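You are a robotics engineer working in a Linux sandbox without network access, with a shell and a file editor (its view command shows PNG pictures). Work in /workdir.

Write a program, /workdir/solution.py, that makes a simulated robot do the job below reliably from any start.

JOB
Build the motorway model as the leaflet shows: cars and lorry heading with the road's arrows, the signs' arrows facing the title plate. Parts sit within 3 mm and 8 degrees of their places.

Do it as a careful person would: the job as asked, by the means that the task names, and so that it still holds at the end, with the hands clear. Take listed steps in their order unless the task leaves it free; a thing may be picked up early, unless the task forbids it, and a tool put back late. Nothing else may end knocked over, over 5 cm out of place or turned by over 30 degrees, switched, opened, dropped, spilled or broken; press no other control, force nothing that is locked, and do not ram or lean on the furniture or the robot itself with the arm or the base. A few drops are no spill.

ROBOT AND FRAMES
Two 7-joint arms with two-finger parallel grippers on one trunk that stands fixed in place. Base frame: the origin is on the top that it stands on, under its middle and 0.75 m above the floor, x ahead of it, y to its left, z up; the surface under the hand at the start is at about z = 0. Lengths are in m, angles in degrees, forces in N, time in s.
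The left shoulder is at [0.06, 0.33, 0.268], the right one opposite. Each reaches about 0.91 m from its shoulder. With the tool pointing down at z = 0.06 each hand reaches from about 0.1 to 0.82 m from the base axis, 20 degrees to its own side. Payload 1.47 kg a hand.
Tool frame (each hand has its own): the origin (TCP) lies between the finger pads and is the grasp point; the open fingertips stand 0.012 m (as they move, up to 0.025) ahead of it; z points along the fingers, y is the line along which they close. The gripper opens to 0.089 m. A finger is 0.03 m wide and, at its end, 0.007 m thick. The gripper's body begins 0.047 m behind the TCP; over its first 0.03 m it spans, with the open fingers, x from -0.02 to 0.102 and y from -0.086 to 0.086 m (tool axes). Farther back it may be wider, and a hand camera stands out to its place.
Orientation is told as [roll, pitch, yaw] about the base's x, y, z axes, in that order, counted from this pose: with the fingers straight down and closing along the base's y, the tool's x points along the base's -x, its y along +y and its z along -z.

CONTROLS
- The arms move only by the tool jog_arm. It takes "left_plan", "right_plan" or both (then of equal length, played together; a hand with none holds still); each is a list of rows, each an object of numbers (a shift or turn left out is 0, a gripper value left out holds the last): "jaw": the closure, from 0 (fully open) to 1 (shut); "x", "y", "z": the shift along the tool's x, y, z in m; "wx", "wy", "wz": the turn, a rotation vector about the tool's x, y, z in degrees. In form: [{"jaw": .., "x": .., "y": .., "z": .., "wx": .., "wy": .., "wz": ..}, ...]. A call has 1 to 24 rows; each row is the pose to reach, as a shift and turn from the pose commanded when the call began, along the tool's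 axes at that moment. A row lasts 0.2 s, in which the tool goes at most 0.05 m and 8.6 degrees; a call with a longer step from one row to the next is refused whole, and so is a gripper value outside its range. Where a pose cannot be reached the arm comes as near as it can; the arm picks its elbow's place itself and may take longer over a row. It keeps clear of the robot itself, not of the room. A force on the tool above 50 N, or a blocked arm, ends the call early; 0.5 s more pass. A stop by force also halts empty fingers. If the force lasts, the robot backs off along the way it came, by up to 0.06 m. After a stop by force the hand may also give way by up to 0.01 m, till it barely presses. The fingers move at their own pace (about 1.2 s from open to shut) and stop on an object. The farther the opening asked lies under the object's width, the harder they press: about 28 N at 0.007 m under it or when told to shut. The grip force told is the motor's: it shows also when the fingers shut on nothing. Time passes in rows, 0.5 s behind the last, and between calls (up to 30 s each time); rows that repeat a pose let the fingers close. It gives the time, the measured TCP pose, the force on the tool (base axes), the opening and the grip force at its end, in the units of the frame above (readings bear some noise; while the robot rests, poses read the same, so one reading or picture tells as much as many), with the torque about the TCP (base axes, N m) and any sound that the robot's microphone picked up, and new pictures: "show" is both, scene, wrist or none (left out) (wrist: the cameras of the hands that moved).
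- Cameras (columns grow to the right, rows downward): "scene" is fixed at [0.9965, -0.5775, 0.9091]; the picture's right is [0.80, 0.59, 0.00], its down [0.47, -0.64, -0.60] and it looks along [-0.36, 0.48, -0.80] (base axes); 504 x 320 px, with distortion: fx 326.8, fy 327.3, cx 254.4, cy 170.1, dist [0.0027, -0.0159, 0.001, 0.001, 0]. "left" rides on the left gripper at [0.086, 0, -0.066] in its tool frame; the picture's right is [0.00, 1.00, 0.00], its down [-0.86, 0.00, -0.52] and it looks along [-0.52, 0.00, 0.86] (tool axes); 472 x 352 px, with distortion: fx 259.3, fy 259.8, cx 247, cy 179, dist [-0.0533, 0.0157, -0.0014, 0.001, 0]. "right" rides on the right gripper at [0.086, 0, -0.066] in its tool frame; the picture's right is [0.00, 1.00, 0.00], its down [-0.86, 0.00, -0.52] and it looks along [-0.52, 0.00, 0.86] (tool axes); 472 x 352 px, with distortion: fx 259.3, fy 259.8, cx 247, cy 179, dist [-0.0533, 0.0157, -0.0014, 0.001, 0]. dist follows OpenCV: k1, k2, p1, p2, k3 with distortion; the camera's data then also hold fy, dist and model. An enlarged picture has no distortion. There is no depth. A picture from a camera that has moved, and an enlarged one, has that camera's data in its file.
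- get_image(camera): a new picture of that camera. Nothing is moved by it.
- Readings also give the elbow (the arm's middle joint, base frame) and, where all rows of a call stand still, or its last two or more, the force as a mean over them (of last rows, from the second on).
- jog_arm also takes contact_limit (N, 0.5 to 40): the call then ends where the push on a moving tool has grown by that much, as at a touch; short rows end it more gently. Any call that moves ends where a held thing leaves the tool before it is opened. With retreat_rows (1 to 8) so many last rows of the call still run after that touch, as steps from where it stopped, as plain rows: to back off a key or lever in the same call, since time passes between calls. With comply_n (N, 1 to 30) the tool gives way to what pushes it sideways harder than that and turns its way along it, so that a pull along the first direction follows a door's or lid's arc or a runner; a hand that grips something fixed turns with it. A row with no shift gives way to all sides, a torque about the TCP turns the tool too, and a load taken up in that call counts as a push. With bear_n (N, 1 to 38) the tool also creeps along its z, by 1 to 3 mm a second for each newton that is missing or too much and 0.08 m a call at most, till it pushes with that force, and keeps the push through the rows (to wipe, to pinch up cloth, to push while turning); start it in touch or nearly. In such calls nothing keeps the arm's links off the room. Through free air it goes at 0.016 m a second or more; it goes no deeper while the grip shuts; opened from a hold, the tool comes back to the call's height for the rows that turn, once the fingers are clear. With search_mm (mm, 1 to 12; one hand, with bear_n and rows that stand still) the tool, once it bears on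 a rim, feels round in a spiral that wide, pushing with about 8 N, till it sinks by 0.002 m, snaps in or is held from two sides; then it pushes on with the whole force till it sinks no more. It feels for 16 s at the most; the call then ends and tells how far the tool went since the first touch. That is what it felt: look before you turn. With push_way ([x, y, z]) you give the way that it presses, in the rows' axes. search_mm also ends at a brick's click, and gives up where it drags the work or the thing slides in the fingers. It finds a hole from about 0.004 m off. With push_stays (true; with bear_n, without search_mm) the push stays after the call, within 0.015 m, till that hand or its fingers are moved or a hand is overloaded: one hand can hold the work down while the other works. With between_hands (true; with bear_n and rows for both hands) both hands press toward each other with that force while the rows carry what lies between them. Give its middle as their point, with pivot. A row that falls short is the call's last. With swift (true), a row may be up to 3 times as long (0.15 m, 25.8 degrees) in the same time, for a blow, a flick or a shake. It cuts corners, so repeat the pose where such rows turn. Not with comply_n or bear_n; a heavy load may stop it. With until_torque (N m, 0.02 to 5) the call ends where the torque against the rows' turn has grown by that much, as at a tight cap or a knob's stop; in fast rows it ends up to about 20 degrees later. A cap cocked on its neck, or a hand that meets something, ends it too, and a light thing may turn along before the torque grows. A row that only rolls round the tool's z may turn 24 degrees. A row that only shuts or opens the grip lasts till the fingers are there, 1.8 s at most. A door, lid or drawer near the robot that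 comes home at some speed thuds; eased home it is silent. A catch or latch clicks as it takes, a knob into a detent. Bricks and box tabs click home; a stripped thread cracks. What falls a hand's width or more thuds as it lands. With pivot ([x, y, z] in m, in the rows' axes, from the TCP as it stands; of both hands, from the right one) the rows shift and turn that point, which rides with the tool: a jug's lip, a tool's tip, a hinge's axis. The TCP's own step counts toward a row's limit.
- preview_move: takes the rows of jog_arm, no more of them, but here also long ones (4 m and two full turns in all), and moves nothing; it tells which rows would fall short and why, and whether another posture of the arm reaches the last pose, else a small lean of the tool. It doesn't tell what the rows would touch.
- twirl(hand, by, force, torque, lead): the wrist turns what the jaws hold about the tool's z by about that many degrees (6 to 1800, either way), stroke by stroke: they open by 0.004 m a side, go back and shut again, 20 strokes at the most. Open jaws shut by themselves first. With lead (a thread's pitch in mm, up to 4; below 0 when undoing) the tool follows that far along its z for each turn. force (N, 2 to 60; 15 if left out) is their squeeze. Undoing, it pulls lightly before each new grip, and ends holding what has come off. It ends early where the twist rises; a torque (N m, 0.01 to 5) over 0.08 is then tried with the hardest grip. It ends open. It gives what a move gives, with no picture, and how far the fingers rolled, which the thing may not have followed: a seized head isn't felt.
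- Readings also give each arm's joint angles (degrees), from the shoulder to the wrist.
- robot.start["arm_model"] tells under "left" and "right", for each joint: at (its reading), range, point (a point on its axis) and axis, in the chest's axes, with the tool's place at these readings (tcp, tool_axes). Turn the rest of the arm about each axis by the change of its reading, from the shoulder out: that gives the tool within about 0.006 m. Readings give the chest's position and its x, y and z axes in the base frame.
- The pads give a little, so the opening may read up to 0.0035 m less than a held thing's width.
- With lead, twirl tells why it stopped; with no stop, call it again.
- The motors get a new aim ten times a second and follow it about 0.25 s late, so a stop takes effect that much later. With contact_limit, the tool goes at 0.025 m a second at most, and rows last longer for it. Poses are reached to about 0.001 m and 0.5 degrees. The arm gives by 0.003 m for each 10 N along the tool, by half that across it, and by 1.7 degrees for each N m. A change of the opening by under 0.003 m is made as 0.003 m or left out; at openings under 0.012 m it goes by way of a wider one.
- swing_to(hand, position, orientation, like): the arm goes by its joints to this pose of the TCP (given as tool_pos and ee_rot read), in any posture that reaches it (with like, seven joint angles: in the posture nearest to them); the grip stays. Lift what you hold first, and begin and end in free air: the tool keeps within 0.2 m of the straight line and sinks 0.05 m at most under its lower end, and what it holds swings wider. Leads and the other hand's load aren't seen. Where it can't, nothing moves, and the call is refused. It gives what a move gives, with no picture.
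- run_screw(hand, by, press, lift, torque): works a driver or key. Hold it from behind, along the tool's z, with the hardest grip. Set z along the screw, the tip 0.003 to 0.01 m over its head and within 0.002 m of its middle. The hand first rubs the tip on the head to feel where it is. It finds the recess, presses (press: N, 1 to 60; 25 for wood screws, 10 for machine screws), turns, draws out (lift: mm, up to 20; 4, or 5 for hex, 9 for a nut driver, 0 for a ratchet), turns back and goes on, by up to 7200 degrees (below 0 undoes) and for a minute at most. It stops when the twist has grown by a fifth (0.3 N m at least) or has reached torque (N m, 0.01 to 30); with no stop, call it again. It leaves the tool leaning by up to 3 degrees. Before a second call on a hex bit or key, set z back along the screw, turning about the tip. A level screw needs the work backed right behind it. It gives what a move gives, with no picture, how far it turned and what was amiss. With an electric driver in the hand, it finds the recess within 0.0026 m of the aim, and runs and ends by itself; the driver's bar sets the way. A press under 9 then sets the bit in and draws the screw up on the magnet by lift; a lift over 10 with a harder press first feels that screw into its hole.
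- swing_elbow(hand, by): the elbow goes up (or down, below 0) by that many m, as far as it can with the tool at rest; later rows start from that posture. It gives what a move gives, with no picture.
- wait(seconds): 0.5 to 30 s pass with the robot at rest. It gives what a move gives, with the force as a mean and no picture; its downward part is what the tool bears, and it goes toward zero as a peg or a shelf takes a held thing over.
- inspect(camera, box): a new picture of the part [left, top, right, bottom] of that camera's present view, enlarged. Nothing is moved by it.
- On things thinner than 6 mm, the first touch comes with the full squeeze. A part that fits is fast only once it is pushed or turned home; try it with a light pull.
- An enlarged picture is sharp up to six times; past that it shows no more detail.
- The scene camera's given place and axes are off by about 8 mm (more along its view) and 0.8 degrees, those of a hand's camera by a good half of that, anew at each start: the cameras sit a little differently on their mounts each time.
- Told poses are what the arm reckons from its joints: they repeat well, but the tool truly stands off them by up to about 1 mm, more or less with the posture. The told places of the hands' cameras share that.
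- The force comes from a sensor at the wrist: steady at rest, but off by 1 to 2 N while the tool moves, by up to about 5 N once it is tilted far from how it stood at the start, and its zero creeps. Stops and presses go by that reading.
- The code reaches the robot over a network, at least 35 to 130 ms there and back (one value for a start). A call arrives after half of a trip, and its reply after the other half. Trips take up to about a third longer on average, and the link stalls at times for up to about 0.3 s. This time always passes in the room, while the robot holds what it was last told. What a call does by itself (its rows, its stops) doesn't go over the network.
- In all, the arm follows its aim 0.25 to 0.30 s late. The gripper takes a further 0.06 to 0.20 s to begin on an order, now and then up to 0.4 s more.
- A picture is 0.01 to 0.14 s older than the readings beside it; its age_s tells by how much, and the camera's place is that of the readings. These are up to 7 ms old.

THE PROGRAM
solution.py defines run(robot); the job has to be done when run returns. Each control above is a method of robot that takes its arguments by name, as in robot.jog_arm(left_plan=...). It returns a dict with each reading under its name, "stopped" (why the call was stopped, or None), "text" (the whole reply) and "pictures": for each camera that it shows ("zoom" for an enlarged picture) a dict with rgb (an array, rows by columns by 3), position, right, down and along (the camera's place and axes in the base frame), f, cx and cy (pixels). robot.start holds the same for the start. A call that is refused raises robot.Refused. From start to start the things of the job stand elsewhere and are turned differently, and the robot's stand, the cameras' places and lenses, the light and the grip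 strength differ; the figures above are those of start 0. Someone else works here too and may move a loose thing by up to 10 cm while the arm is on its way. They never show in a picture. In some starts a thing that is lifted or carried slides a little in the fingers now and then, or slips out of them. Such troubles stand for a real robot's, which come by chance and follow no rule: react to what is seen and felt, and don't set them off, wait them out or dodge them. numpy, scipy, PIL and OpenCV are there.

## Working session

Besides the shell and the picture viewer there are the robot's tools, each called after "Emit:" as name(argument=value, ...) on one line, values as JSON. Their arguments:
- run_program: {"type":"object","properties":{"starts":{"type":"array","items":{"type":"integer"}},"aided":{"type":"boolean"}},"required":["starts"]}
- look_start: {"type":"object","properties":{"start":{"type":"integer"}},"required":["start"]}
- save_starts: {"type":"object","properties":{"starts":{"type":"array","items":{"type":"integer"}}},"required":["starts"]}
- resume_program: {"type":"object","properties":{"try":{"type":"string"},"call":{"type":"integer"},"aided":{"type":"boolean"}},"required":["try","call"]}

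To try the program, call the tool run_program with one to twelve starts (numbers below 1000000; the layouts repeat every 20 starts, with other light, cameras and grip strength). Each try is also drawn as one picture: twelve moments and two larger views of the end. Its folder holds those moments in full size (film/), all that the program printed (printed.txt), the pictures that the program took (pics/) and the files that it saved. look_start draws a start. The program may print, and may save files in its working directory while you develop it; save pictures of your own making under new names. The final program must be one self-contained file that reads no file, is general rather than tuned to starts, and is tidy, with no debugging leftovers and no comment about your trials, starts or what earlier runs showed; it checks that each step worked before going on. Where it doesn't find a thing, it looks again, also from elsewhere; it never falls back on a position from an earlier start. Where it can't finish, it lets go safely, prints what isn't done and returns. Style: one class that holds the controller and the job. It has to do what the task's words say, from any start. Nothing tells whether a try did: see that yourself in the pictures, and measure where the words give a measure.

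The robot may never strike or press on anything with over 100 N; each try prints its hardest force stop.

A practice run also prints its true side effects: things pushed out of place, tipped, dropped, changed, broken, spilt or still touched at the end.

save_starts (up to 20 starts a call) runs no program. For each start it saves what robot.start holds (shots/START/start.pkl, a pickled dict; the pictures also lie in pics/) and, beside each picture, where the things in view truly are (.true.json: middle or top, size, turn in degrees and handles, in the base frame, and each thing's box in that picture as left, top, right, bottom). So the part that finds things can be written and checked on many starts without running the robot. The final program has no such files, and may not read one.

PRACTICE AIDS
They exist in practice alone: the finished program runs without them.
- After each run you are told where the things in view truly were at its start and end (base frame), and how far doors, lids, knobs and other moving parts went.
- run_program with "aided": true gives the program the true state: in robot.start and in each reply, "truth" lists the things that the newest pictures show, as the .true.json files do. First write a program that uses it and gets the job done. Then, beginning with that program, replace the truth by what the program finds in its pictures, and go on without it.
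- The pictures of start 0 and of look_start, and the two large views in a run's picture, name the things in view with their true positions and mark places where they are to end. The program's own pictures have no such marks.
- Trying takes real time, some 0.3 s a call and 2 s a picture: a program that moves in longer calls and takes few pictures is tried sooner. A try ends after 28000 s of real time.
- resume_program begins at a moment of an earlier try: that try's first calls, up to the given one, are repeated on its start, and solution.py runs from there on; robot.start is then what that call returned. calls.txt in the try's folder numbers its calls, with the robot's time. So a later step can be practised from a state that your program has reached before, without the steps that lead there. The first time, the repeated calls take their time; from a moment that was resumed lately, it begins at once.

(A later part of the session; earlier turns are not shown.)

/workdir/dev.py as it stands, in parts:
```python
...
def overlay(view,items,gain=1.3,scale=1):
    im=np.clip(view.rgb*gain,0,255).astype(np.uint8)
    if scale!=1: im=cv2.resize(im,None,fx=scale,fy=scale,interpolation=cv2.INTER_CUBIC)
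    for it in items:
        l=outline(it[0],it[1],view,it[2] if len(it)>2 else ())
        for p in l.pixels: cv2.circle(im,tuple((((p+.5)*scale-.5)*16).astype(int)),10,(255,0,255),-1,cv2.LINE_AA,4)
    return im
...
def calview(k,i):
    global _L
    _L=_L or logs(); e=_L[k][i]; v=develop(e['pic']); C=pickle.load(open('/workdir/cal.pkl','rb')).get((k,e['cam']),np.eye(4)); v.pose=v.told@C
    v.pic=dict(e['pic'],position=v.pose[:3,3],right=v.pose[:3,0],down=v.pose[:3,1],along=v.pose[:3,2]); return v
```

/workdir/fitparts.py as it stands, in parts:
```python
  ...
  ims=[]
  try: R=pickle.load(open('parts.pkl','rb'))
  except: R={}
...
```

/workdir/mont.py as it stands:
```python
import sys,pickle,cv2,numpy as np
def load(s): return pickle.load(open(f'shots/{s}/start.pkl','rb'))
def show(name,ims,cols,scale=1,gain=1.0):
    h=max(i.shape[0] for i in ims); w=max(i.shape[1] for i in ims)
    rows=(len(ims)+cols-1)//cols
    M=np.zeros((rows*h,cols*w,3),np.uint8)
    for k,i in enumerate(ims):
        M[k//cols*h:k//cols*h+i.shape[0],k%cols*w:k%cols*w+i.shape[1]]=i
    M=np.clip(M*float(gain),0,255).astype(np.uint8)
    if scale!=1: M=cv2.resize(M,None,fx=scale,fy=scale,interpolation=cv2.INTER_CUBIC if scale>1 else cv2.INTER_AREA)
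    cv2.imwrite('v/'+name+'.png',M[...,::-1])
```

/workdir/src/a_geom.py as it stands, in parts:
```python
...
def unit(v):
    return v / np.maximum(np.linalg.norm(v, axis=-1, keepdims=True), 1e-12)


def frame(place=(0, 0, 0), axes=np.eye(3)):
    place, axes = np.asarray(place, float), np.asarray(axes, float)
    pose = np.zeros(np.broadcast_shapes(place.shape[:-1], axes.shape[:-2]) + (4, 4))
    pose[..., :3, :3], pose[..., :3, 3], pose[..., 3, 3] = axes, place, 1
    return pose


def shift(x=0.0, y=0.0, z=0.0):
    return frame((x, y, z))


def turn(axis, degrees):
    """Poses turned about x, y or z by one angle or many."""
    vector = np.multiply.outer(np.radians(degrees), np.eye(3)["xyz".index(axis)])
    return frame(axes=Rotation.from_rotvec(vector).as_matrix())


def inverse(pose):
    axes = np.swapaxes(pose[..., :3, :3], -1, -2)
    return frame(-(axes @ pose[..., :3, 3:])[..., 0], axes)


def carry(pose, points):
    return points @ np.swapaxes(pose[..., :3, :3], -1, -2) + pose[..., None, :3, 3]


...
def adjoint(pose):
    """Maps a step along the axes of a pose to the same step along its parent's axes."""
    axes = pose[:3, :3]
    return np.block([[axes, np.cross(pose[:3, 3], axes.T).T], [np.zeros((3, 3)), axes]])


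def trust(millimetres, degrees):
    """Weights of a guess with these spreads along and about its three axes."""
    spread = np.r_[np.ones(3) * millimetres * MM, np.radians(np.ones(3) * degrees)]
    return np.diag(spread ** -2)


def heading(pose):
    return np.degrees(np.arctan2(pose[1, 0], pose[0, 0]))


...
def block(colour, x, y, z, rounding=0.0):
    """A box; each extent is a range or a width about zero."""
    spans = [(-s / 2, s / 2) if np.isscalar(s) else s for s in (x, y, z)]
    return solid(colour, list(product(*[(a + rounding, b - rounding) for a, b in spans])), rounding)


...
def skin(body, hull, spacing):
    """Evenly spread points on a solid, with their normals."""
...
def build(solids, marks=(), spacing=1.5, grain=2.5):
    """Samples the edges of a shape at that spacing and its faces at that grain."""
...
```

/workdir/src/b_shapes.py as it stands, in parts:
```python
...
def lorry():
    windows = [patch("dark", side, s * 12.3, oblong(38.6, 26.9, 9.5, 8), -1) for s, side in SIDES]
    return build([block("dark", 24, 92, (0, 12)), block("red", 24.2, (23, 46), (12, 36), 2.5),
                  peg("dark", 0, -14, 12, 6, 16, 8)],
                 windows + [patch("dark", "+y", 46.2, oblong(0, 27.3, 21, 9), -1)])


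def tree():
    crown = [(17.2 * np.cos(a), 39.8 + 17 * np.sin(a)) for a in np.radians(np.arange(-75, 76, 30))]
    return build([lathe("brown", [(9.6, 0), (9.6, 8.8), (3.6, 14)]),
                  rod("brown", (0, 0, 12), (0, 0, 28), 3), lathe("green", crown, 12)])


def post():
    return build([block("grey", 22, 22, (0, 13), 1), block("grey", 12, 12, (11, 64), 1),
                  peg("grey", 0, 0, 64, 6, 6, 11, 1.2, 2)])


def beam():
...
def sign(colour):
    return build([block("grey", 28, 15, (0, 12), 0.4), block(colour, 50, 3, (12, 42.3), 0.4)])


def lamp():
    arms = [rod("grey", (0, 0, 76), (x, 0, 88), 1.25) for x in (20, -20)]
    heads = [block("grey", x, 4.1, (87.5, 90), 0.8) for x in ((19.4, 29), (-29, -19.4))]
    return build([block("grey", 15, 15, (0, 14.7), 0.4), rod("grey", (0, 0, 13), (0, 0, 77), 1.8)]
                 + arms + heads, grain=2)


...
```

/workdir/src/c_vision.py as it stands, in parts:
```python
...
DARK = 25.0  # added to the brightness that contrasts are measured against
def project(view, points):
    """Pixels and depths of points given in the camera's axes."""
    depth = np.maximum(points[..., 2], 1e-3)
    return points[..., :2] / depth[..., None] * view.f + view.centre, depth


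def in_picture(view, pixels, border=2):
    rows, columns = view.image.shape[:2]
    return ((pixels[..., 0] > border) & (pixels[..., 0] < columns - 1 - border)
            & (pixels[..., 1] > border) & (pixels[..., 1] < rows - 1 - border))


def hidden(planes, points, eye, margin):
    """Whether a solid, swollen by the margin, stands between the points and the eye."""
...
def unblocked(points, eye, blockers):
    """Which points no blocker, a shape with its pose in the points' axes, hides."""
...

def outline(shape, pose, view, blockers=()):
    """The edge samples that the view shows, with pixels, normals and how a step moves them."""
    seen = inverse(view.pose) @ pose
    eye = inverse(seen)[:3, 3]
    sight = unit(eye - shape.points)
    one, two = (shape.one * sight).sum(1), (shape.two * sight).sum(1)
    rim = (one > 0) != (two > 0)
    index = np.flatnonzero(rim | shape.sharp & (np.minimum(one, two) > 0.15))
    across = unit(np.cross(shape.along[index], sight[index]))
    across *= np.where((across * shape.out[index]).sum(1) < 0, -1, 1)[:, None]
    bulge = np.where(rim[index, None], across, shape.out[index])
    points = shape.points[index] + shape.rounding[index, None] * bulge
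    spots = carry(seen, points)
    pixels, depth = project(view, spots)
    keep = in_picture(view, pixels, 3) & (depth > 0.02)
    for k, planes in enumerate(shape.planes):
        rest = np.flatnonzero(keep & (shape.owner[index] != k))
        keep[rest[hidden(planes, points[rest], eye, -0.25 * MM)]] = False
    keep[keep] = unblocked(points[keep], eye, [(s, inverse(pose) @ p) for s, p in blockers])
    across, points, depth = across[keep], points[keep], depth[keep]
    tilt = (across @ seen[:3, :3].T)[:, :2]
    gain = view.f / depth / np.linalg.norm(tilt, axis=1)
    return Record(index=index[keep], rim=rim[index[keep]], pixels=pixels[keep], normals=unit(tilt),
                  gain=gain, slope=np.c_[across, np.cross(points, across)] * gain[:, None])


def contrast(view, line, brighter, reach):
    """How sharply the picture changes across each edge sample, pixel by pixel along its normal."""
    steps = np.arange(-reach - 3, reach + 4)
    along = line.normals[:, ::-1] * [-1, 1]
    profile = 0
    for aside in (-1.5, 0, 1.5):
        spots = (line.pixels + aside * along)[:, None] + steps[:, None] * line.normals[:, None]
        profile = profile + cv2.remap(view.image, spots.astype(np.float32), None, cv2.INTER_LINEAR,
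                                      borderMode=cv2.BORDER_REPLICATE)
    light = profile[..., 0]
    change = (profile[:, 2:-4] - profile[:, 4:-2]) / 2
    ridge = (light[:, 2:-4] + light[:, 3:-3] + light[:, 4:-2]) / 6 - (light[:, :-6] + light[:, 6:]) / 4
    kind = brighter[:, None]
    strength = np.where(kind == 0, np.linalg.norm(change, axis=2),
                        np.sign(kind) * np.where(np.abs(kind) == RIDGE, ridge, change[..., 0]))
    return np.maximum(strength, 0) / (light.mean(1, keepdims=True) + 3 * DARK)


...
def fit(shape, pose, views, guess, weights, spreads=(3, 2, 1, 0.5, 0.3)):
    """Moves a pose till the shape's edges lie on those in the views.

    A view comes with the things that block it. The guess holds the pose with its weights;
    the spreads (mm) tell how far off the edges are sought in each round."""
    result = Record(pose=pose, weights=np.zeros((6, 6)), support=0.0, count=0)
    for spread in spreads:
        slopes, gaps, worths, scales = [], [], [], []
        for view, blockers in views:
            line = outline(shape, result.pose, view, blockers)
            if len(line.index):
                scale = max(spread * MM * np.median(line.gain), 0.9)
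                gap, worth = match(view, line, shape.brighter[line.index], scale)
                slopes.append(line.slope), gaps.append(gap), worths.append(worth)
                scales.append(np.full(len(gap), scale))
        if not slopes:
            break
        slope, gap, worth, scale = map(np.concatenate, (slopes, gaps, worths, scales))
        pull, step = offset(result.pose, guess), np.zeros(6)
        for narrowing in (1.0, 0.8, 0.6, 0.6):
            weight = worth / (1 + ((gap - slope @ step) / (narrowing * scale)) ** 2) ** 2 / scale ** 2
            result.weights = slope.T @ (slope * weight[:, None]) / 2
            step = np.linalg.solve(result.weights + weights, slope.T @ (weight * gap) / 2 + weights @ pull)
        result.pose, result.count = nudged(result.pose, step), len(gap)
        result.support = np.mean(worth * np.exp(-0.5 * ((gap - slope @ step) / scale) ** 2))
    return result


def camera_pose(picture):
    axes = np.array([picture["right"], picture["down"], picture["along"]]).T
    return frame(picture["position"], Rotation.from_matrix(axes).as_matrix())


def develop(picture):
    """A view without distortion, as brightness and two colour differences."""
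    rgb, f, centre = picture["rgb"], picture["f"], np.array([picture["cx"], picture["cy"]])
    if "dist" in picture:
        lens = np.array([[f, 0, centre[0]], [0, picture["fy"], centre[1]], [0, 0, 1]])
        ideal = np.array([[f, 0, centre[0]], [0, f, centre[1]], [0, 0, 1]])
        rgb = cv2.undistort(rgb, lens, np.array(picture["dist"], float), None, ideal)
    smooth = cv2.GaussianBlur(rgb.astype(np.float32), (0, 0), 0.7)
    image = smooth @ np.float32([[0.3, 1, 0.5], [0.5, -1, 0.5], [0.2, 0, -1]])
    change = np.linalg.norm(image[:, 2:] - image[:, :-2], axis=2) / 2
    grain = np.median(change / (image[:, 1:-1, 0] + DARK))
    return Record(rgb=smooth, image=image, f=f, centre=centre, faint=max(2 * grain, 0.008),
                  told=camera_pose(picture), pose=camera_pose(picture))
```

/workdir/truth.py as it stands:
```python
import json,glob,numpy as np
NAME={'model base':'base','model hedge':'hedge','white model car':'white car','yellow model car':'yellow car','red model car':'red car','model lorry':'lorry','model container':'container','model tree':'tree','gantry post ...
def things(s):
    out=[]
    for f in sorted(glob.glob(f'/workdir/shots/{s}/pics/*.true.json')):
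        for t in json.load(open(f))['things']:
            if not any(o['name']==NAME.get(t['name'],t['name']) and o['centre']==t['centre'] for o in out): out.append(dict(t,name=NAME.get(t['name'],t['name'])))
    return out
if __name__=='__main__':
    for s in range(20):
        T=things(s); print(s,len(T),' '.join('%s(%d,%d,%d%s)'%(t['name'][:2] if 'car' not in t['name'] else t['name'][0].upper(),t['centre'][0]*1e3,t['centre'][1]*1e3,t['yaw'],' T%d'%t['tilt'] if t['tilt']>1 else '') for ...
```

```bash
cd /workdir; python3 - <<'E'
s=open('src/c_vision.py').read()
a=s.index('def outline('); b=s.index('def contrast(')
s=s[:a]+'''def facing_edges(shape, eye, index=slice(None)):
    """For one eye or many: which edge samples show, where they lie and which way is across them."""
    sight = unit(eye[..., None, :] - shape.points[index])
    one, two = (shape.one[index] * sight).sum(-1), (shape.two[index] * sight).sum(-1)
    rim = (one > 0) != (two > 0)
    across = unit(np.cross(shape.along[index], sight))
    across *= np.where((across * shape.out[index]).sum(-1) < 0, -1, 1)[..., None]
    bulge = np.where(rim[..., None], across, shape.out[index])
    shown = rim | shape.sharp[index] & (np.minimum(one, two) > 0.15)
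    return shown, shape.points[index] + shape.rounding[index, None] * bulge, across


def visible(shape, pose, view, points, shown):
    """Which of the shown points of a shape lie in the view and are hidden by nothing."""
    seen = inverse(view.pose) @ pose
    eye = inverse(seen)[:3, 3]
    pixels, depth = project(view, carry(seen, points))
    keep = shown & in_picture(view, pixels, 3) & (depth > 0.02)
    for planes in shape.planes if len(shape.planes) > 1 else ():
        keep[keep] = ~hidden(planes, points[keep], eye, -0.25 * MM)
    blockers = [(other, inverse(pose) @ place) for other, place in view.hand + view.blockers]
    keep[keep] = unblocked(points[keep], eye, blockers)
    return keep, pixels[keep], depth[keep]


def outline(shape, pose, view):
    """The edge samples that the view shows, with pixels, normals and how a step moves them."""
    seen = inverse(view.pose) @ pose
    shown, points, across = facing_edges(shape, inverse(seen)[:3, 3])
    keep, pixels, depth = visible(shape, pose, view, points, shown)
    across, points = across[keep], points[keep]
    tilt = (across @ seen[:3, :3].T)[:, :2]
    gain = view.f / depth / np.linalg.norm(tilt, axis=1)
    return Record(index=np.flatnonzero(keep), pixels=pixels, normals=unit(tilt), gain=gain,
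                  slope=np.c_[across, np.cross(points, across)] * gain[:, None])


'''+s[b:]
s=s.replace('''    A view comes with the things that block it. The guess holds the pose with its weights;
    the spreads (mm) tell how far off the edges are sought in each round."""''','''    The guess holds the pose with its weights; the spreads (mm) tell how far off the edges are
    sought in each round."""''')
s=s.replace('''        for view, blockers in views:
            line = outline(shape, result.pose, view, blockers)''','''        for view in views:
            line = outline(shape, result.pose, view)''')
s=s.replace('''    return Record(rgb=smooth, image=image, f=f, centre=centre, faint=max(2 * grain, 0.008),
                  told=camera_pose(picture), pose=camera_pose(picture))''','''    return Record(rgb=smooth, image=image, f=f, centre=centre, faint=max(2 * grain, 0.008), maps={},
                  told=camera_pose(picture), pose=camera_pose(picture), hand=[], blockers=[])''')
open('src/c_vision.py','w').write(s)
s=open('dev.py').read()
s=s.replace("l=outline(it[0],it[1],view,it[2] if len(it)>2 else ())","l=outline(it[0],it[1],view)")
open('dev.py','w').write(s)
E
cat > src/d_search.py <<'E'


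# ---------------------------------------------------------------- searching

# Each paint looks like some mix of two colours, give or take a spread in hue.
PAINTS = {
    "grey": ((105, 119, 127), (125, 126, 122), 0.08), "white": ((125, 141, 149), (150, 151, 146), 0.08),
    "dark": ((33, 38, 45), (42, 42, 42), 0.12), "road": ((50, 58, 66), (70, 73, 74), 0.08),
    "grass": ((42, 75, 36), (68, 85, 62), 0.1), "green": ((40, 85, 36), (58, 80, 52), 0.11),
    "red": ((150, 32, 30), (95, 55, 55), 0.14), "yellow": ((170, 140, 25), (135, 120, 60), 0.12),
    "blue": ((22, 55, 140), (60, 100, 140), 0.14), "teal": ((8, 85, 58), (45, 90, 78), 0.13),
    "orange": ((165, 88, 15), (150, 105, 50), 0.13), "brown": ((52, 44, 38), (46, 44, 42), 0.09),
    "mat": ((76, 71, 60), (160, 122, 80), 0.06),
}
BINS = 8  # directions of edges


def hue(rgb):
    logs = np.log(np.asarray(rgb, np.float32) + 8)
    return logs[..., ::2] - logs[..., 1:2]


def swell(image, radius):
    size = 2 * int(radius) + 1
    return cv2.dilate(image, cv2.getStructuringElement(cv2.MORPH_ELLIPSE, (size, size)))


def paint_map(view, paint):
    """How well each pixel agrees with a paint, from 0 to 1."""
    if paint not in view.maps:
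        first, second, spread = PAINTS[paint]
        away, way = hue(view.rgb) - hue(first), hue(second) - hue(first)
        away -= np.clip(away @ way / (way @ way), 0, 1)[..., None] * way
        misfit = (away ** 2).sum(-1) / spread ** 2
        lighter = np.log((view.rgb.sum(-1) + 24) / (sum(first) + 24))
        misfit += (np.maximum(lighter - 0.7, 0) / 0.5) ** 2 * (paint in ("dark", "brown"))
        misfit += (np.maximum(-lighter - 0.8, 0) / 0.3) ** 2
        view.maps[paint] = np.exp(-misfit / 2).astype(np.float32)
    return view.maps[paint]


def edge_maps(view, radius):
    """For each direction, how clear an edge runs that way within the radius of each pixel."""
    if radius not in view.maps:
        dx, dy = (cv2.Sobel(view.image, -1, *order, ksize=1) / 2 for order in ((1, 0), (0, 1)))
        double = (dx * dx - dy * dy).sum(-1) + 2j * (dx * dy).sum(-1)
        strength = np.sqrt(np.abs(double)) / (view.image[..., 0] + DARK)
        angle = np.angle(double) / 2
        grid = np.stack(np.meshgrid(*map(np.arange, strength.shape[::-1])), -1).astype(np.float32)
        normal = np.stack([np.cos(angle), np.sin(angle)], -1).astype(np.float32)
        worth = strength ** 2 / (strength ** 2 + (2 * view.faint) ** 2)
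        for side in (1, -1):
            worth *= strength >= cv2.remap(strength, grid + side * normal, None, cv2.INTER_LINEAR)
        maps = np.array([swell((worth * np.maximum(np.cos(2 * (angle - k * np.pi / BINS)), 0) ** 2)
                               .astype(np.float32), radius) for k in range(BINS)])
        maps = np.array([cv2.GaussianBlur(m, (0, 0), 0.4 * radius) for m in maps])
        view.maps[radius] = maps - 0.5 * cv2.GaussianBlur(maps.mean(0), (0, 0), 3.0 * radius)
    return view.maps[radius]


def direction_bins(normals):
    return np.round(np.arctan2(normals[..., 1], normals[..., 0]) * BINS / np.pi).astype(int) % BINS


def sample(image, pixels):
    rows, columns = image.shape[-2:]
    return image[..., np.clip(pixels[..., 1] + 0.5, 0, rows - 1).astype(int),
                 np.clip(pixels[..., 0] + 0.5, 0, columns - 1).astype(int)]


def sees(view, points, border=6):
    """Which points the view shows, past the hand that holds its camera."""
    pixels, depth = project(view, carry(inverse(view.pose), points))
    keep = in_picture(view, pixels, border) & (depth > 0.03)
    keep[keep] = unblocked(points[keep], view.pose[:3, 3], view.hand)
    return keep, pixels, depth


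def appraise(shape, pose, views):
    """How well the edges and colours in the views bear out a pose, and how much of it they show."""
    edges, colours, share = [], [], 0.0
    for view in views:
        line = outline(shape, pose, view)
        sight = unit((inverse(pose) @ view.pose)[:3, 3] - shape.skin)
        front = (shape.normals * sight).sum(1) > 0.25
        keep, pixels, _ = visible(shape, pose, view, shape.skin, front)
        if len(line.index) and keep.any():
            radius = int(np.clip(0.7 * MM * np.median(line.gain), 1, 3))
            found = sample(edge_maps(view, radius), line.pixels)
            edges.append(found[direction_bins(line.normals), np.arange(len(line.index))])
            colours += [sample(paint_map(view, paint), pixels[shape.paint[keep] == paint])
                        for paint in np.unique(shape.paint[keep])]
            share += keep.sum() / front.sum()
    if not edges:
        return Record(edges=0.0, colours=0.0, share=0.0, score=0.0)
    edges, colours = np.concatenate(edges).mean(), np.concatenate(colours).mean()
    return Record(edges=edges, colours=colours, share=share, score=max(edges, 0) * np.sqrt(colours))


def match_tile(shape, poses, spots, view, step):
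    """Scores the poses, moved to each of some spots that lie close together, in one view."""
    seen = inverse(view.pose) @ frame(spots.mean(0)) @ poses
    eyes = inverse(seen)[:, :3, 3]
    middle = carry(poses[0], shape.middle[None])
    known, pixels, depth = sees(view, np.r_[spots, spots.mean(0)[None]] + middle)
    radius = max(int(round(0.7 * step * view.f / depth[-1])), 1)
    rows, columns = view.image.shape[:2]

    def mean(maps, layers, points, shown):
        pose, index = np.nonzero(shown)
        at = np.round(project(view, carry(seen, points))[0][pose, index]).astype(np.int32)
        moved = np.round(pixels[:-1] - pixels[-1]).astype(np.int32)
        u, v = at[:, 0] + moved[:, :1], at[:, 1] + moved[:, 1:]
        values = maps.ravel()[(layers[pose, index] * rows + v.clip(0, rows - 1)) * columns
                              + u.clip(0, columns - 1)]
        return values @ (pose[:, None] == np.arange(len(seen))) / np.maximum(shown.sum(1), 1)

    shown, points, across = facing_edges(shape, eyes, slice(None, None, len(shape.points) // 200 + 1))
    edges = mean(edge_maps(view, radius), direction_bins(across @ seen[:, :3, :3].swapaxes(1, 2)),
                 points, shown)
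    some = slice(None, None, len(shape.skin) // 80 + 1)
    paints, layers = np.unique(shape.paint[some], return_inverse=True)
    shown = (shape.normals[some] * unit(eyes[:, None] - shape.skin[some])).sum(-1) > 0.25
    colours = mean(np.array([paint_map(view, paint) for paint in paints]),
                   np.broadcast_to(layers, shown.shape), shape.skin[some], shown)
    return known[:-1, None] * np.maximum(edges, 0) * np.sqrt(colours), known[:-1]


def propose(shape, rest, sweep, spots, views, step):
    """Likely poses with their scores: the shape at rest on one of the spots, which are a step
    apart, and turned by up to the sweep (degrees)."""
    flat = np.linalg.norm(carry(rest, shape.corners)[:, :2], axis=1).max()
    count = int(np.ceil(np.radians(sweep) * flat / (1.5 * step))) + 1
    poses = turn("z", np.arange(count) * sweep / count) @ rest
    paints, counts = np.unique(shape.paint, return_counts=True)
    votes, looks = np.zeros(len(spots)), np.zeros(len(spots))
    for view in views:
        known, pixels, depth = sees(view, spots + carry(rest, shape.middle[None]))
        if known.any():
            scale = view.f / np.median(depth[known])
            painted = swell(paint_map(view, paints[counts.argmax()]), 1.3 * step * scale + 1)
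            width = 2 * int((0.5 * np.median(shape.size) + step) * scale) + 1
            lively = cv2.dilate(edge_maps(view, 1).max(0), np.ones((width, width)))
            votes += known * sample((painted > 0.4) & (lively > 0.45), pixels)
            looks += known
    spots = spots[votes > 0.6 * looks]
    tiles = np.unique(np.floor(spots[:, :2] / (9 * step)), axis=0, return_inverse=True)[1].ravel()
    found = []
    for tile in (spots[tiles == k] for k in np.unique(tiles)):
        middle = tile.mean(0, keepdims=True) + carry(rest, shape.middle[None])
        results = [match_tile(shape, poses, tile, view, step) for view in views
                   if sees(view, middle, -20)[0][0]]
        if results:
            scores = sum(r[0] for r in results) / (sum(r[1] for r in results)[:, None] + 0.3)
            spot, pose = np.unravel_index(scores.argmax(), scores.shape)
            found.append((scores.max(), frame(tile[spot]) @ poses[pose]))
    return found
E
cat > src/b2_kinds.py <<'E'


def resting(shape, *turns):
    """Poses of a shape that lies on the plane z = 0, its middle over the origin."""
    poses = []
    for axis, degrees in turns:
        pose = turn(axis, degrees)
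        middle = carry(pose, shape.middle[None])[0]
        poses.append(shift(-middle[0], -middle[1], -carry(pose, shape.corners)[:, 2].min()) @ pose)
    return np.array(poses)
E
cat > t_search.py <<'E'
from dev import *
from truth import things
from mont import load
def handshape(w):
    return build([block('dark',32,sorted((s*w/2,s*(w/2+14))),(-30,13)) for s in(1,-1)]+[block('dark',32,sorted((s*(w/2+5),s*(w/2+36))),(-60,-25)) for s in(1,-1)],grain=20)
HS=handshape(89); MOUNT=frame([.0862,0,-.0665],np.array([[0,1,0],[-.8559,0,-.5172],[-.5172,0,.8559]]).T)
U=('z',0)
K={'hedge':(build([block('green',16,56,(0,16),2)]),3,[(U,180)]),'container':(build([block('blue',23,61,(0,26))]),1,[(U,180),(('y',90),180)]),
 'lorry':(lorry(),1,[(U,360),(('y',90),360),(('y',-90),360)]),'tree':(tree(),3,[(U,0),(('y',78),360)]),'post':(post(),2,[(U,90),(('y',96),360)]),
 'beam':(beam(),1,[(U,180),(('x',90),360)]),'lamp':(lamp(),2,[(U,180),(('x',93),360)])}
for c in('white','red','yellow'): K[c+' car']=(car(c),1,[(U,360),(('y',90),360),(('y',-90),360)])
for c in('blue','teal','orange'): K[c+' sign']=(sign(c),1,[(U,180),(('x',101),360)])
def run(k,ids,area,names):
    vs=[calview(k,i) for i in ids]
    for v in vs: v.hand=[(HS,v.pose@inverse(MOUNT))]
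    g=np.array([(x,y,0) for x in np.arange(*area[:2],.004) for y in np.arange(*area[2:],.004)])
    g[:,2]=.006*((abs(g[:,0]-.522)<.16)&(abs(g[:,1])<.44)); g=g[~((abs(g[:,0]-.502)<.13)&(abs(g[:,1])<.13))]
    best=[]
    for n in names:
        S,cnt,rests=K[n]; t=time.time(); F=[]
        for j,(r,sw) in enumerate(rests): F+=[(a,b,j) for a,b in propose(S,resting(S,r)[0],sw,g,vs,.004)]
        t1=time.time()-t; F.sort(key=lambda f:-f[0]); R=[]
        for sc,P,j in F[:6+4*cnt]:
            W=adjoint(frame(axes=P[:3,:3])); r=fit(S,P,vs,P,W.T@trust([4,4,2],[5,5,10])@W,(2.5,2,1.2,.8)); a=appraise(S,r.pose,vs); R.append((a.score,sc,a,r,j))
        R.sort(key=lambda r:-r[0]); print(n,len(F),'%.1f %.1f'%(t1,time.time()-t-t1)); shown=[]
        for s,sc,a,r,j in R:
            m=carry(r.pose,S.middle[None])[0]
            if any(np.linalg.norm(m-o)<.006 for o in shown): continue
            shown.append(m)
            if len(shown)<=cnt: best.append((S,r.pose))
            if len(shown)<=cnt+2: print('    score %.2f prop %.2f edges %.2f col %.2f share %.1f supp %.2f rest %d'%(s,sc,a.edges,a.colours,a.share,r.support,j),m*1e3,round(heading(r.pose)))
    return [overlay(v,best) for v in vs]
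ims=run(0,[27,28,29],(.2,.74,.05,.62),list(K))+run(3,[23,24,25,26],(.2,.74,-.62,-.05),list(K))
show('a',ims,4)
E
python3 t_search.py
```

```text
hedge 44 0.5 0.2
    score 0.78 prop 0.59 edges 0.82 col 0.89 share 1.4 supp 0.87 rest 0 [384.939 233.517  13.091] 4
    score 0.74 prop 0.53 edges 0.79 col 0.89 share 1.0 supp 0.91 rest 0 [305.19  236.925   7.946] 168
    score 0.70 prop 0.66 edges 0.76 col 0.86 share 3.0 supp 0.83 rest 0 [439.313 329.569  14.102] 10
    score 0.32 prop 0.27 edges 0.42 col 0.56 share 1.0 supp 0.63 rest 0 [309.076 255.44    7.912] 168
    score 0.26 prop 0.21 edges 0.35 col 0.59 share 1.0 supp 0.49 rest 0 [386.047 213.616  13.948] 4
container 20 0.2 0.2
    score 0.61 prop 0.36 edges 0.75 col 0.66 share 1.2 supp 0.91 rest 1 [709.998 288.973  11.375] -46
    score 0.23 prop 0.16 edges 0.28 col 0.70 share 1.1 supp 0.46 rest 1 [720.871 285.958  11.681] -62
    score 0.13 prop 0.12 edges 0.24 col 0.32 share 1.0 supp 0.39 rest 0 [682.239 273.843  19.227] 77
lorry 501 5.2 0.2
    score 0.70 prop 0.56 edges 0.72 col 0.95 share 1.3 supp 0.80 rest 0 [459.75  512.247  18.343] 44
    score 0.38 prop 0.31 edges 0.46 col 0.69 share 1.0 supp 0.57 rest 0 [347.928  70.973  18.256] 178
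    score 0.38 prop 0.32 edges 0.56 col 0.46 share 0.8 supp 0.64 rest 1 [353.559  51.124  13.489] -167
tree 90 0.4 0.4
    score 0.62 prop 0.37 edges 0.68 col 0.83 share 2.6 supp 0.84 rest 0 [514.709 334.858  33.088] -1
    score 0.61 prop 0.40 edges 0.72 col 0.71 share 1.0 supp 0.89 rest 1 [625.564 567.301  16.44 ] -83
    score 0.60 prop 0.30 edges 0.67 col 0.81 share 0.8 supp 0.78 rest 0 [624.981 242.724  33.718] 3
    score 0.32 prop 0.19 edges 0.35 col 0.84 share 1.0 supp 0.39 rest 1 [644.163 245.457  21.963] -171
    score 0.26 prop 0.29 edges 0.29 col 0.83 share 1.0 supp 0.36 rest 1 [636.209 253.408  23.088] -106
post 260 1.3 0.2
    score 0.53 prop 0.35 edges 0.53 col 0.98 share 0.8 supp 0.66 rest 1 [287.719  49.941   7.763] -107
    score 0.45 prop 0.32 edges 0.46 col 0.99 share 1.0 supp 0.57 rest 1 [305.172  98.199   9.063] -133
    score 0.36 prop 0.35 edges 0.40 col 0.83 share 0.8 supp 0.65 rest 0 [292.239  54.146  37.551] -1
    score 0.35 prop 0.32 edges 0.40 col 0.75 share 1.0 supp 0.56 rest 1 [330.978  50.026   8.965] 69
beam 269 5.6 0.2
    score 0.42 prop 0.29 edges 0.44 col 0.91 share 0.7 supp 0.65 rest 1 [343.688  54.51    7.871] -90
    score 0.29 prop 0.32 edges 0.31 col 0.89 share 0.8 supp 0.38 rest 0 [348.245  82.012  13.138] 87
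    score 0.27 prop 0.34 edges 0.31 col 0.77 share 0.6 supp 0.49 rest 0 [326.035  53.682  13.027] 90
lamp 297 2.1 0.3
    score 0.37 prop 0.45 edges 0.38 col 0.95 share 0.7 supp 0.58 rest 0 [292.072  50.641  44.912] 97
    score 0.37 prop 0.34 edges 0.37 col 0.99 share 0.8 supp 0.49 rest 1 [247.216  63.421   4.57 ] -48
    score 0.33 prop 0.40 edges 0.33 col 0.99 share 0.7 supp 0.53 rest 0 [285.72   53.054  45.181] 90
    score 0.32 prop 0.34 edges 0.33 col 0.96 share 0.9 supp 0.61 rest 0 [327.534 128.868  45.118] 94
white car 405 2.2 0.2
    score 0.64 prop 0.50 edges 0.68 col 0.90 share 1.4 supp 0.84 rest 0 [611.265 180.477  14.073] -168
    score 0.53 prop 0.41 edges 0.57 col 0.87 share 1.0 supp 0.76 rest 2 [290.577  51.437   9.21 ] 4
    score 0.35 prop 0.40 edges 0.37 col 0.89 share 1.0 supp 0.63 rest 1 [332.669  65.397   8.534] -3
red car 27 0.2 0.1
    score 0.24 prop 0.24 edges 0.32 col 0.54 share 1.0 supp 0.45 rest 0 [426.917 543.176   8.795] 45
    score 0.23 prop 0.27 edges 0.30 col 0.57 share 1.0 supp 0.42 rest 0 [444.438 536.138   8.841] -142
    score 0.20 prop 0.23 edges 0.25 col 0.66 share 1.0 supp 0.41 rest 1 [448.211 542.892   9.244] 18
yellow car 18 0.2 0.2
    score 0.58 prop 0.48 edges 0.70 col 0.69 share 2.5 supp 0.87 rest 0 [588.705 327.906  14.402] 29
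    score 0.31 prop 0.29 edges 0.46 col 0.46 share 2.1 supp 0.58 rest 0 [595.972 314.719  14.558] -151
    score 0.18 prop 0.29 edges 0.26 col 0.50 share 2.3 supp 0.50 rest 1 [591.984 320.61   14.938] 141
blue sign 19 0.1 0.2
    score 0.27 prop 0.30 edges 0.33 col 0.67 share 0.9 supp 0.45 rest 0 [708.39  278.407  21.113] 70
    score 0.25 prop 0.28 edges 0.28 col 0.81 share 0.9 supp 0.39 rest 1 [720.565 280.797   5.302] -101
    score 0.23 prop 0.27 edges 0.29 col 0.61 share 1.0 supp 0.47 rest 1 [711.79  286.49    6.862] 75
teal sign 0 0.1 0.0
orange sign 2 0.1 0.0
    score 0.05 prop 0.06 edges 0.17 col 0.07 share 1.7 supp 0.35 rest 1 [606.937 318.867  13.146] -162
    score 0.05 prop 0.05 edges 0.19 col 0.06 share 1.4 supp 0.41 rest 0 [596.601 312.447  26.945] 132
hedge 10 0.3 0.1
    score 0.14 prop 0.20 edges 0.21 col 0.43 share 1.0 supp 0.42 rest 0 [632.783 -98.267  14.249] 169
    score 0.13 prop 0.16 edges 0.17 col 0.54 share 1.0 supp 0.36 rest 0 [ 631.84  -113.301   13.746] 8
    score 0.11 prop 0.14 edges 0.19 col 0.30 share 1.2 supp 0.37 rest 0 [ 433.631 -131.601   14.433] 103
    score 0.09 prop 0.15 edges 0.15 col 0.38 share 1.0 supp 0.33 rest 0 [ 398.99  -132.304   13.998] 102
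    score 0.09 prop 0.17 edges 0.20 col 0.19 share 1.7 supp 0.32 rest 0 [ 597.543 -133.471   14.024] 101
container 18 0.2 0.2
    score 0.06 prop 0.07 edges 0.27 col 0.05 share 1.0 supp 0.45 rest 1 [ 252.995 -120.189   11.556] -77
    score 0.05 prop 0.09 edges 0.16 col 0.11 share 3.6 supp 0.31 rest 1 [ 500.857 -314.978   17.214] -19
    score 0.05 prop 0.08 edges 0.23 col 0.05 share 1.0 supp 0.33 rest 1 [ 249.753 -110.03    11.042] -141
lorry 575 8.4 0.3
    score 0.31 prop 0.32 edges 0.39 col 0.60 share 2.2 supp 0.50 rest 1 [ 376.229 -336.146   17.541] 13
    score 0.30 prop 0.34 edges 0.38 col 0.63 share 2.4 supp 0.51 rest 1 [ 392.992 -324.231   19.068] -16
    score 0.28 prop 0.33 edges 0.37 col 0.58 share 2.6 supp 0.52 rest 2 [ 407.843 -340.14    16.702] 54
tree 20 0.2 0.4
    score 0.11 prop 0.18 edges 0.16 col 0.49 share 1.0 supp 0.38 rest 1 [ 386.722 -131.123   20.626] 0
    score 0.11 prop 0.13 edges 0.14 col 0.55 share 1.5 supp 0.38 rest 1 [ 609.796 -131.136   19.895] 161
    score 0.10 prop 0.12 edges 0.14 col 0.55 share 0.8 supp 0.43 rest 0 [ 369.222 -120.107   34.288] 1
    score 0.10 prop 0.14 edges 0.13 col 0.68 share 1.2 supp 0.26 rest 1 [ 617.174 -131.745   21.762] 105
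    score 0.09 prop 0.14 edges 0.12 col 0.63 share 1.0 supp 0.32 rest 1 [ 404.242 -133.019   19.569] 99
post 355 2.2 0.3
    score 0.47 prop 0.48 edges 0.52 col 0.83 share 2.6 supp 0.73 rest 0 [ 585.562 -491.59    35.744] 66
    score 0.46 prop 0.33 edges 0.48 col 0.91 share 0.9 supp 0.60 rest 1 [242.687 -51.291   6.842] -99
    score 0.41 prop 0.33 edges 0.42 col 0.94 share 0.9 supp 0.50 rest 1 [ 241.31  -228.191    7.506] 168
    score 0.37 prop 0.47 edges 0.39 col 0.88 share 2.7 supp 0.56 rest 1 [ 509.22  -491.618    8.098] 88
beam 353 9.6 0.5
    score 0.47 prop 0.55 edges 0.54 col 0.76 share 2.5 supp 0.59 rest 0 [ 359.438 -368.138   15.835] 40
    score 0.39 prop 0.46 edges 0.46 col 0.72 share 2.4 supp 0.59 rest 0 [ 369.214 -359.536   19.353] 40
    score 0.38 prop 0.34 edges 0.46 col 0.68 share 2.5 supp 0.55 rest 1 [ 370.762 -351.697   17.891] -139
lamp 391 3.8 0.3
    score 0.68 prop 0.54 edges 0.70 col 0.95 share 3.2 supp 0.87 rest 0 [ 596.534 -314.531   51.005] 151
    score 0.58 prop 0.48 edges 0.60 col 0.93 share 2.8 supp 0.76 rest 0 [ 595.726 -389.963   50.736] 173
    score 0.31 prop 0.38 edges 0.31 col 0.96 share 0.8 supp 0.51 rest 0 [314.881 -77.133  44.739] 83
    score 0.29 prop 0.41 edges 0.30 col 0.95 share 1.1 supp 0.51 rest 0 [ 294.555 -213.878   44.504] 85
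white car 516 3.5 0.3
    score 0.33 prop 0.40 edges 0.42 col 0.64 share 3.8 supp 0.55 rest 0 [ 435.961 -302.868   15.887] 131
    score 0.31 prop 0.39 edges 0.38 col 0.66 share 3.6 supp 0.46 rest 0 [ 426.881 -309.416   16.305] 127
    score 0.31 prop 0.43 edges 0.35 col 0.76 share 2.0 supp 0.48 rest 0 [ 282.483 -433.069    8.629] -53
red car 36 0.2 0.2
    score 0.21 prop 0.25 edges 0.35 col 0.38 share 1.0 supp 0.53 rest 2 [ 263.807 -164.166    9.371] 166
    score 0.17 prop 0.26 edges 0.26 col 0.43 share 1.6 supp 0.46 rest 0 [ 603.544 -618.753    9.347] -142
    score 0.17 prop 0.21 edges 0.23 col 0.52 share 1.0 supp 0.40 rest 0 [ 552.08  -618.88     8.483] -137
yellow car 0 0.2 0.0
blue sign 17 0.2 0.2
    score 0.46 prop 0.38 edges 0.65 col 0.51 share 3.2 supp 0.74 rest 0 [ 495.558 -322.817   27.528] 13
    score 0.23 prop 0.25 edges 0.35 col 0.44 share 3.2 supp 0.50 rest 0 [ 503.646 -320.897   27.635] 13
    score 0.21 prop 0.30 edges 0.28 col 0.54 share 0.6 supp 0.53 rest 0 [ 255.356 -175.553   20.758] 63
teal sign 12 0.3 0.3
    score 0.57 prop 0.39 edges 0.65 col 0.76 share 3.4 supp 0.75 rest 0 [ 491.878 -375.803   27.955] 89
    score 0.19 prop 0.18 edges 0.27 col 0.53 share 3.6 supp 0.44 rest 0 [ 492.443 -359.483   27.37 ] 87
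    score 0.15 prop 0.26 edges 0.22 col 0.46 share 0.8 supp 0.62 rest 0 [ 240.881 -159.737   21.117] 138
orange sign 11 0.2 0.2
    score 0.41 prop 0.42 edges 0.57 col 0.51 share 1.0 supp 0.70 rest 0 [ 648.416 -187.038   27.283] 57
    score 0.18 prop 0.24 edges 0.25 col 0.55 share 0.8 supp 0.40 rest 0 [ 643.841 -192.001   27.556] 51
    score 0.16 prop 0.21 edges 0.27 col 0.36 share 0.6 supp 0.45 rest 0 [ 236.57  -187.605   20.925] 87
```

```bash
cd /workdir; cat > t2.py <<'E'
from dev import *
S=post(); ims=[]
import pickle
R=pickle.load(open('parts.pkl','rb'))['post'][1]
for i in (24,25,26):
    v=calview(3,i); print(v.faint)
    for n in R:
        a=appraise(S,R[n],[v]); print(i,n,a)
        px,_=project(v,carry(inverse(v.pose)@R[n],S.middle[None])); u,w=px[0].astype(int); u=max(u,50); w=min(w,300)
        c=lambda im,k=1: im[(w-50)*k:(w+50)*k,(u-50)*k:(u+50)*k]
        ims+=[cv2.resize(c(v.rgb).astype(np.uint8),None,fx=3,fy=3,interpolation=cv2.INTER_CUBIC),c(overlay(v,[(S,R[n])],1,3),3),cv2.resize(np.repeat(np.clip(c(edge_maps(v,1).max(0))*255,0,255).astype(np.uint8)[...,None],3,2),None,fx=3,fy=3,interpolation=0)]
show('a',ims,6)
E
python3 t2.py
```

```text
0.0115997465
24 0 namespace(edges=np.float32(0.5961546), colours=np.float32(0.8416012), share=np.float64(0.817629179331307), score=np.float32(0.5469052))
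24 1 namespace(edges=np.float32(0.6227506), colours=np.float32(0.90184975), share=np.float64(0.6634146341463415), score=np.float32(0.59139985))
0.009198492
25 0 namespace(edges=np.float32(0.5570997), colours=np.float32(0.81458604), share=np.float64(0.8848167539267016), score=np.float32(0.5028071))
25 1 namespace(edges=np.float32(0.52554107), colours=np.float32(0.8880308), share=np.float64(0.9783393501805054), score=np.float32(0.49524567))
0.0109511055
26 0 namespace(edges=np.float32(0.5830252), colours=np.float32(0.84110266), share=np.float64(0.9173553719008265), score=np.float32(0.534702))
26 1 namespace(edges=np.float32(0.5017486), colours=np.float32(0.87833893), share=np.float64(0.9712230215827338), score=np.float32(0.4702375))
```

View /workdir/v/a.png

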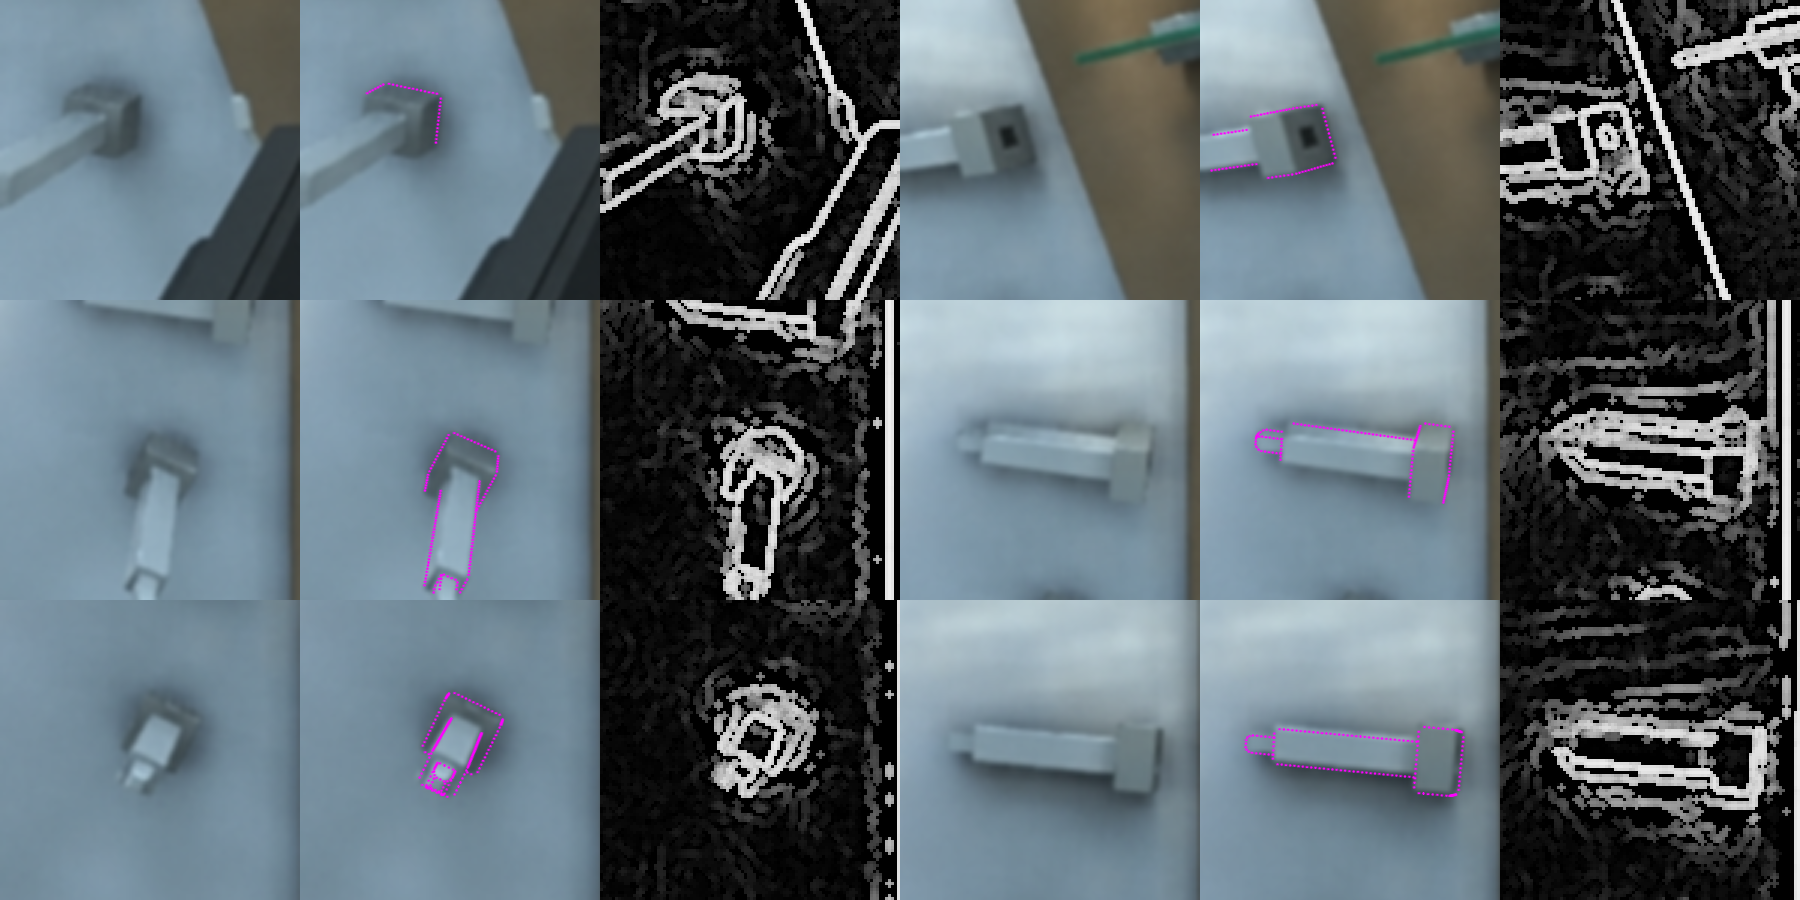

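```bash
cd /workdir; python3 - <<'E'
s=open('src/c_vision.py').read()
s=s.replace('''def visible(shape, pose, view, points, shown):
    """Which of the shown points of a shape lie in the view and are hidden by nothing."""''','''def visible(shape, pose, view, points, shown, owner=-1):
    """Which of the shown points lie in the view, hidden by no solid but their owner."""''')
s=s.replace('''    for planes in shape.planes if len(shape.planes) > 1 else ():
        keep[keep] = ~hidden(planes, points[keep], eye, -0.25 * MM)
''','''    for k, planes in enumerate(shape.planes):
        rest = keep & (owner != k)
        keep[rest] = ~hidden(planes, points[rest], eye, -0.25 * MM)
''')
s=s.replace("visible(shape, pose, view, points, shown)\n    across","visible(shape, pose, view, points, shown, shape.owner)\n    across")
open('src/c_vision.py','w').write(s)
E
sed -i "s/^ims=run.*/ims=run(3,[23,24,25,26],(.2,.74,-.62,-.05),['post','beam','lamp','blue sign','orange sign'])/" t_search.py; python3 t_search.py
```

```text
post 355 2.5 0.3
    score 0.53 prop 0.47 edges 0.56 col 0.89 share 2.7 supp 0.74 rest 1 [ 505.704 -491.031    8.864] 69
    score 0.51 prop 0.48 edges 0.56 col 0.83 share 2.6 supp 0.74 rest 0 [ 585.959 -491.825   36.952] 65
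    score 0.34 prop 0.33 edges 0.36 col 0.92 share 0.9 supp 0.45 rest 1 [242.816 -53.581   8.17 ] -121
    score 0.33 prop 0.35 edges 0.36 col 0.83 share 1.9 supp 0.51 rest 1 [ 669.033 -376.327   13.158] 71
beam 353 9.9 0.5
    score 0.47 prop 0.55 edges 0.54 col 0.76 share 2.5 supp 0.59 rest 0 [ 359.438 -368.138   15.835] 40
    score 0.39 prop 0.46 edges 0.46 col 0.72 share 2.4 supp 0.59 rest 0 [ 369.214 -359.536   19.353] 40
    score 0.38 prop 0.34 edges 0.46 col 0.68 share 2.5 supp 0.55 rest 1 [ 370.762 -351.697   17.891] -139
lamp 391 3.7 0.4
    score 0.69 prop 0.54 edges 0.71 col 0.95 share 3.2 supp 0.87 rest 0 [ 596.288 -314.403   51.054] 151
    score 0.62 prop 0.48 edges 0.64 col 0.94 share 2.9 supp 0.82 rest 0 [ 596.466 -389.488   51.007] 169
    score 0.41 prop 0.41 edges 0.42 col 0.95 share 1.1 supp 0.55 rest 0 [ 296.019 -210.621   45.119] 86
    score 0.41 prop 0.38 edges 0.41 col 0.95 share 0.8 supp 0.53 rest 0 [315.025 -77.846  44.757] 83
blue sign 17 0.3 0.2
    score 0.46 prop 0.38 edges 0.65 col 0.51 share 3.2 supp 0.74 rest 0 [ 495.558 -322.817   27.528] 13
    score 0.23 prop 0.25 edges 0.35 col 0.44 share 3.2 supp 0.50 rest 0 [ 503.646 -320.897   27.635] 13
    score 0.21 prop 0.30 edges 0.28 col 0.54 share 0.6 supp 0.53 rest 0 [ 255.356 -175.553   20.758] 63
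orange sign 11 0.2 0.2
    score 0.41 prop 0.42 edges 0.57 col 0.51 share 1.0 supp 0.70 rest 0 [ 648.416 -187.038   27.283] 57
    score 0.18 prop 0.24 edges 0.25 col 0.55 share 0.8 supp 0.40 rest 0 [ 643.841 -192.001   27.556] 51
    score 0.16 prop 0.21 edges 0.27 col 0.36 share 0.6 supp 0.45 rest 0 [ 236.57  -187.605   20.925] 87
```

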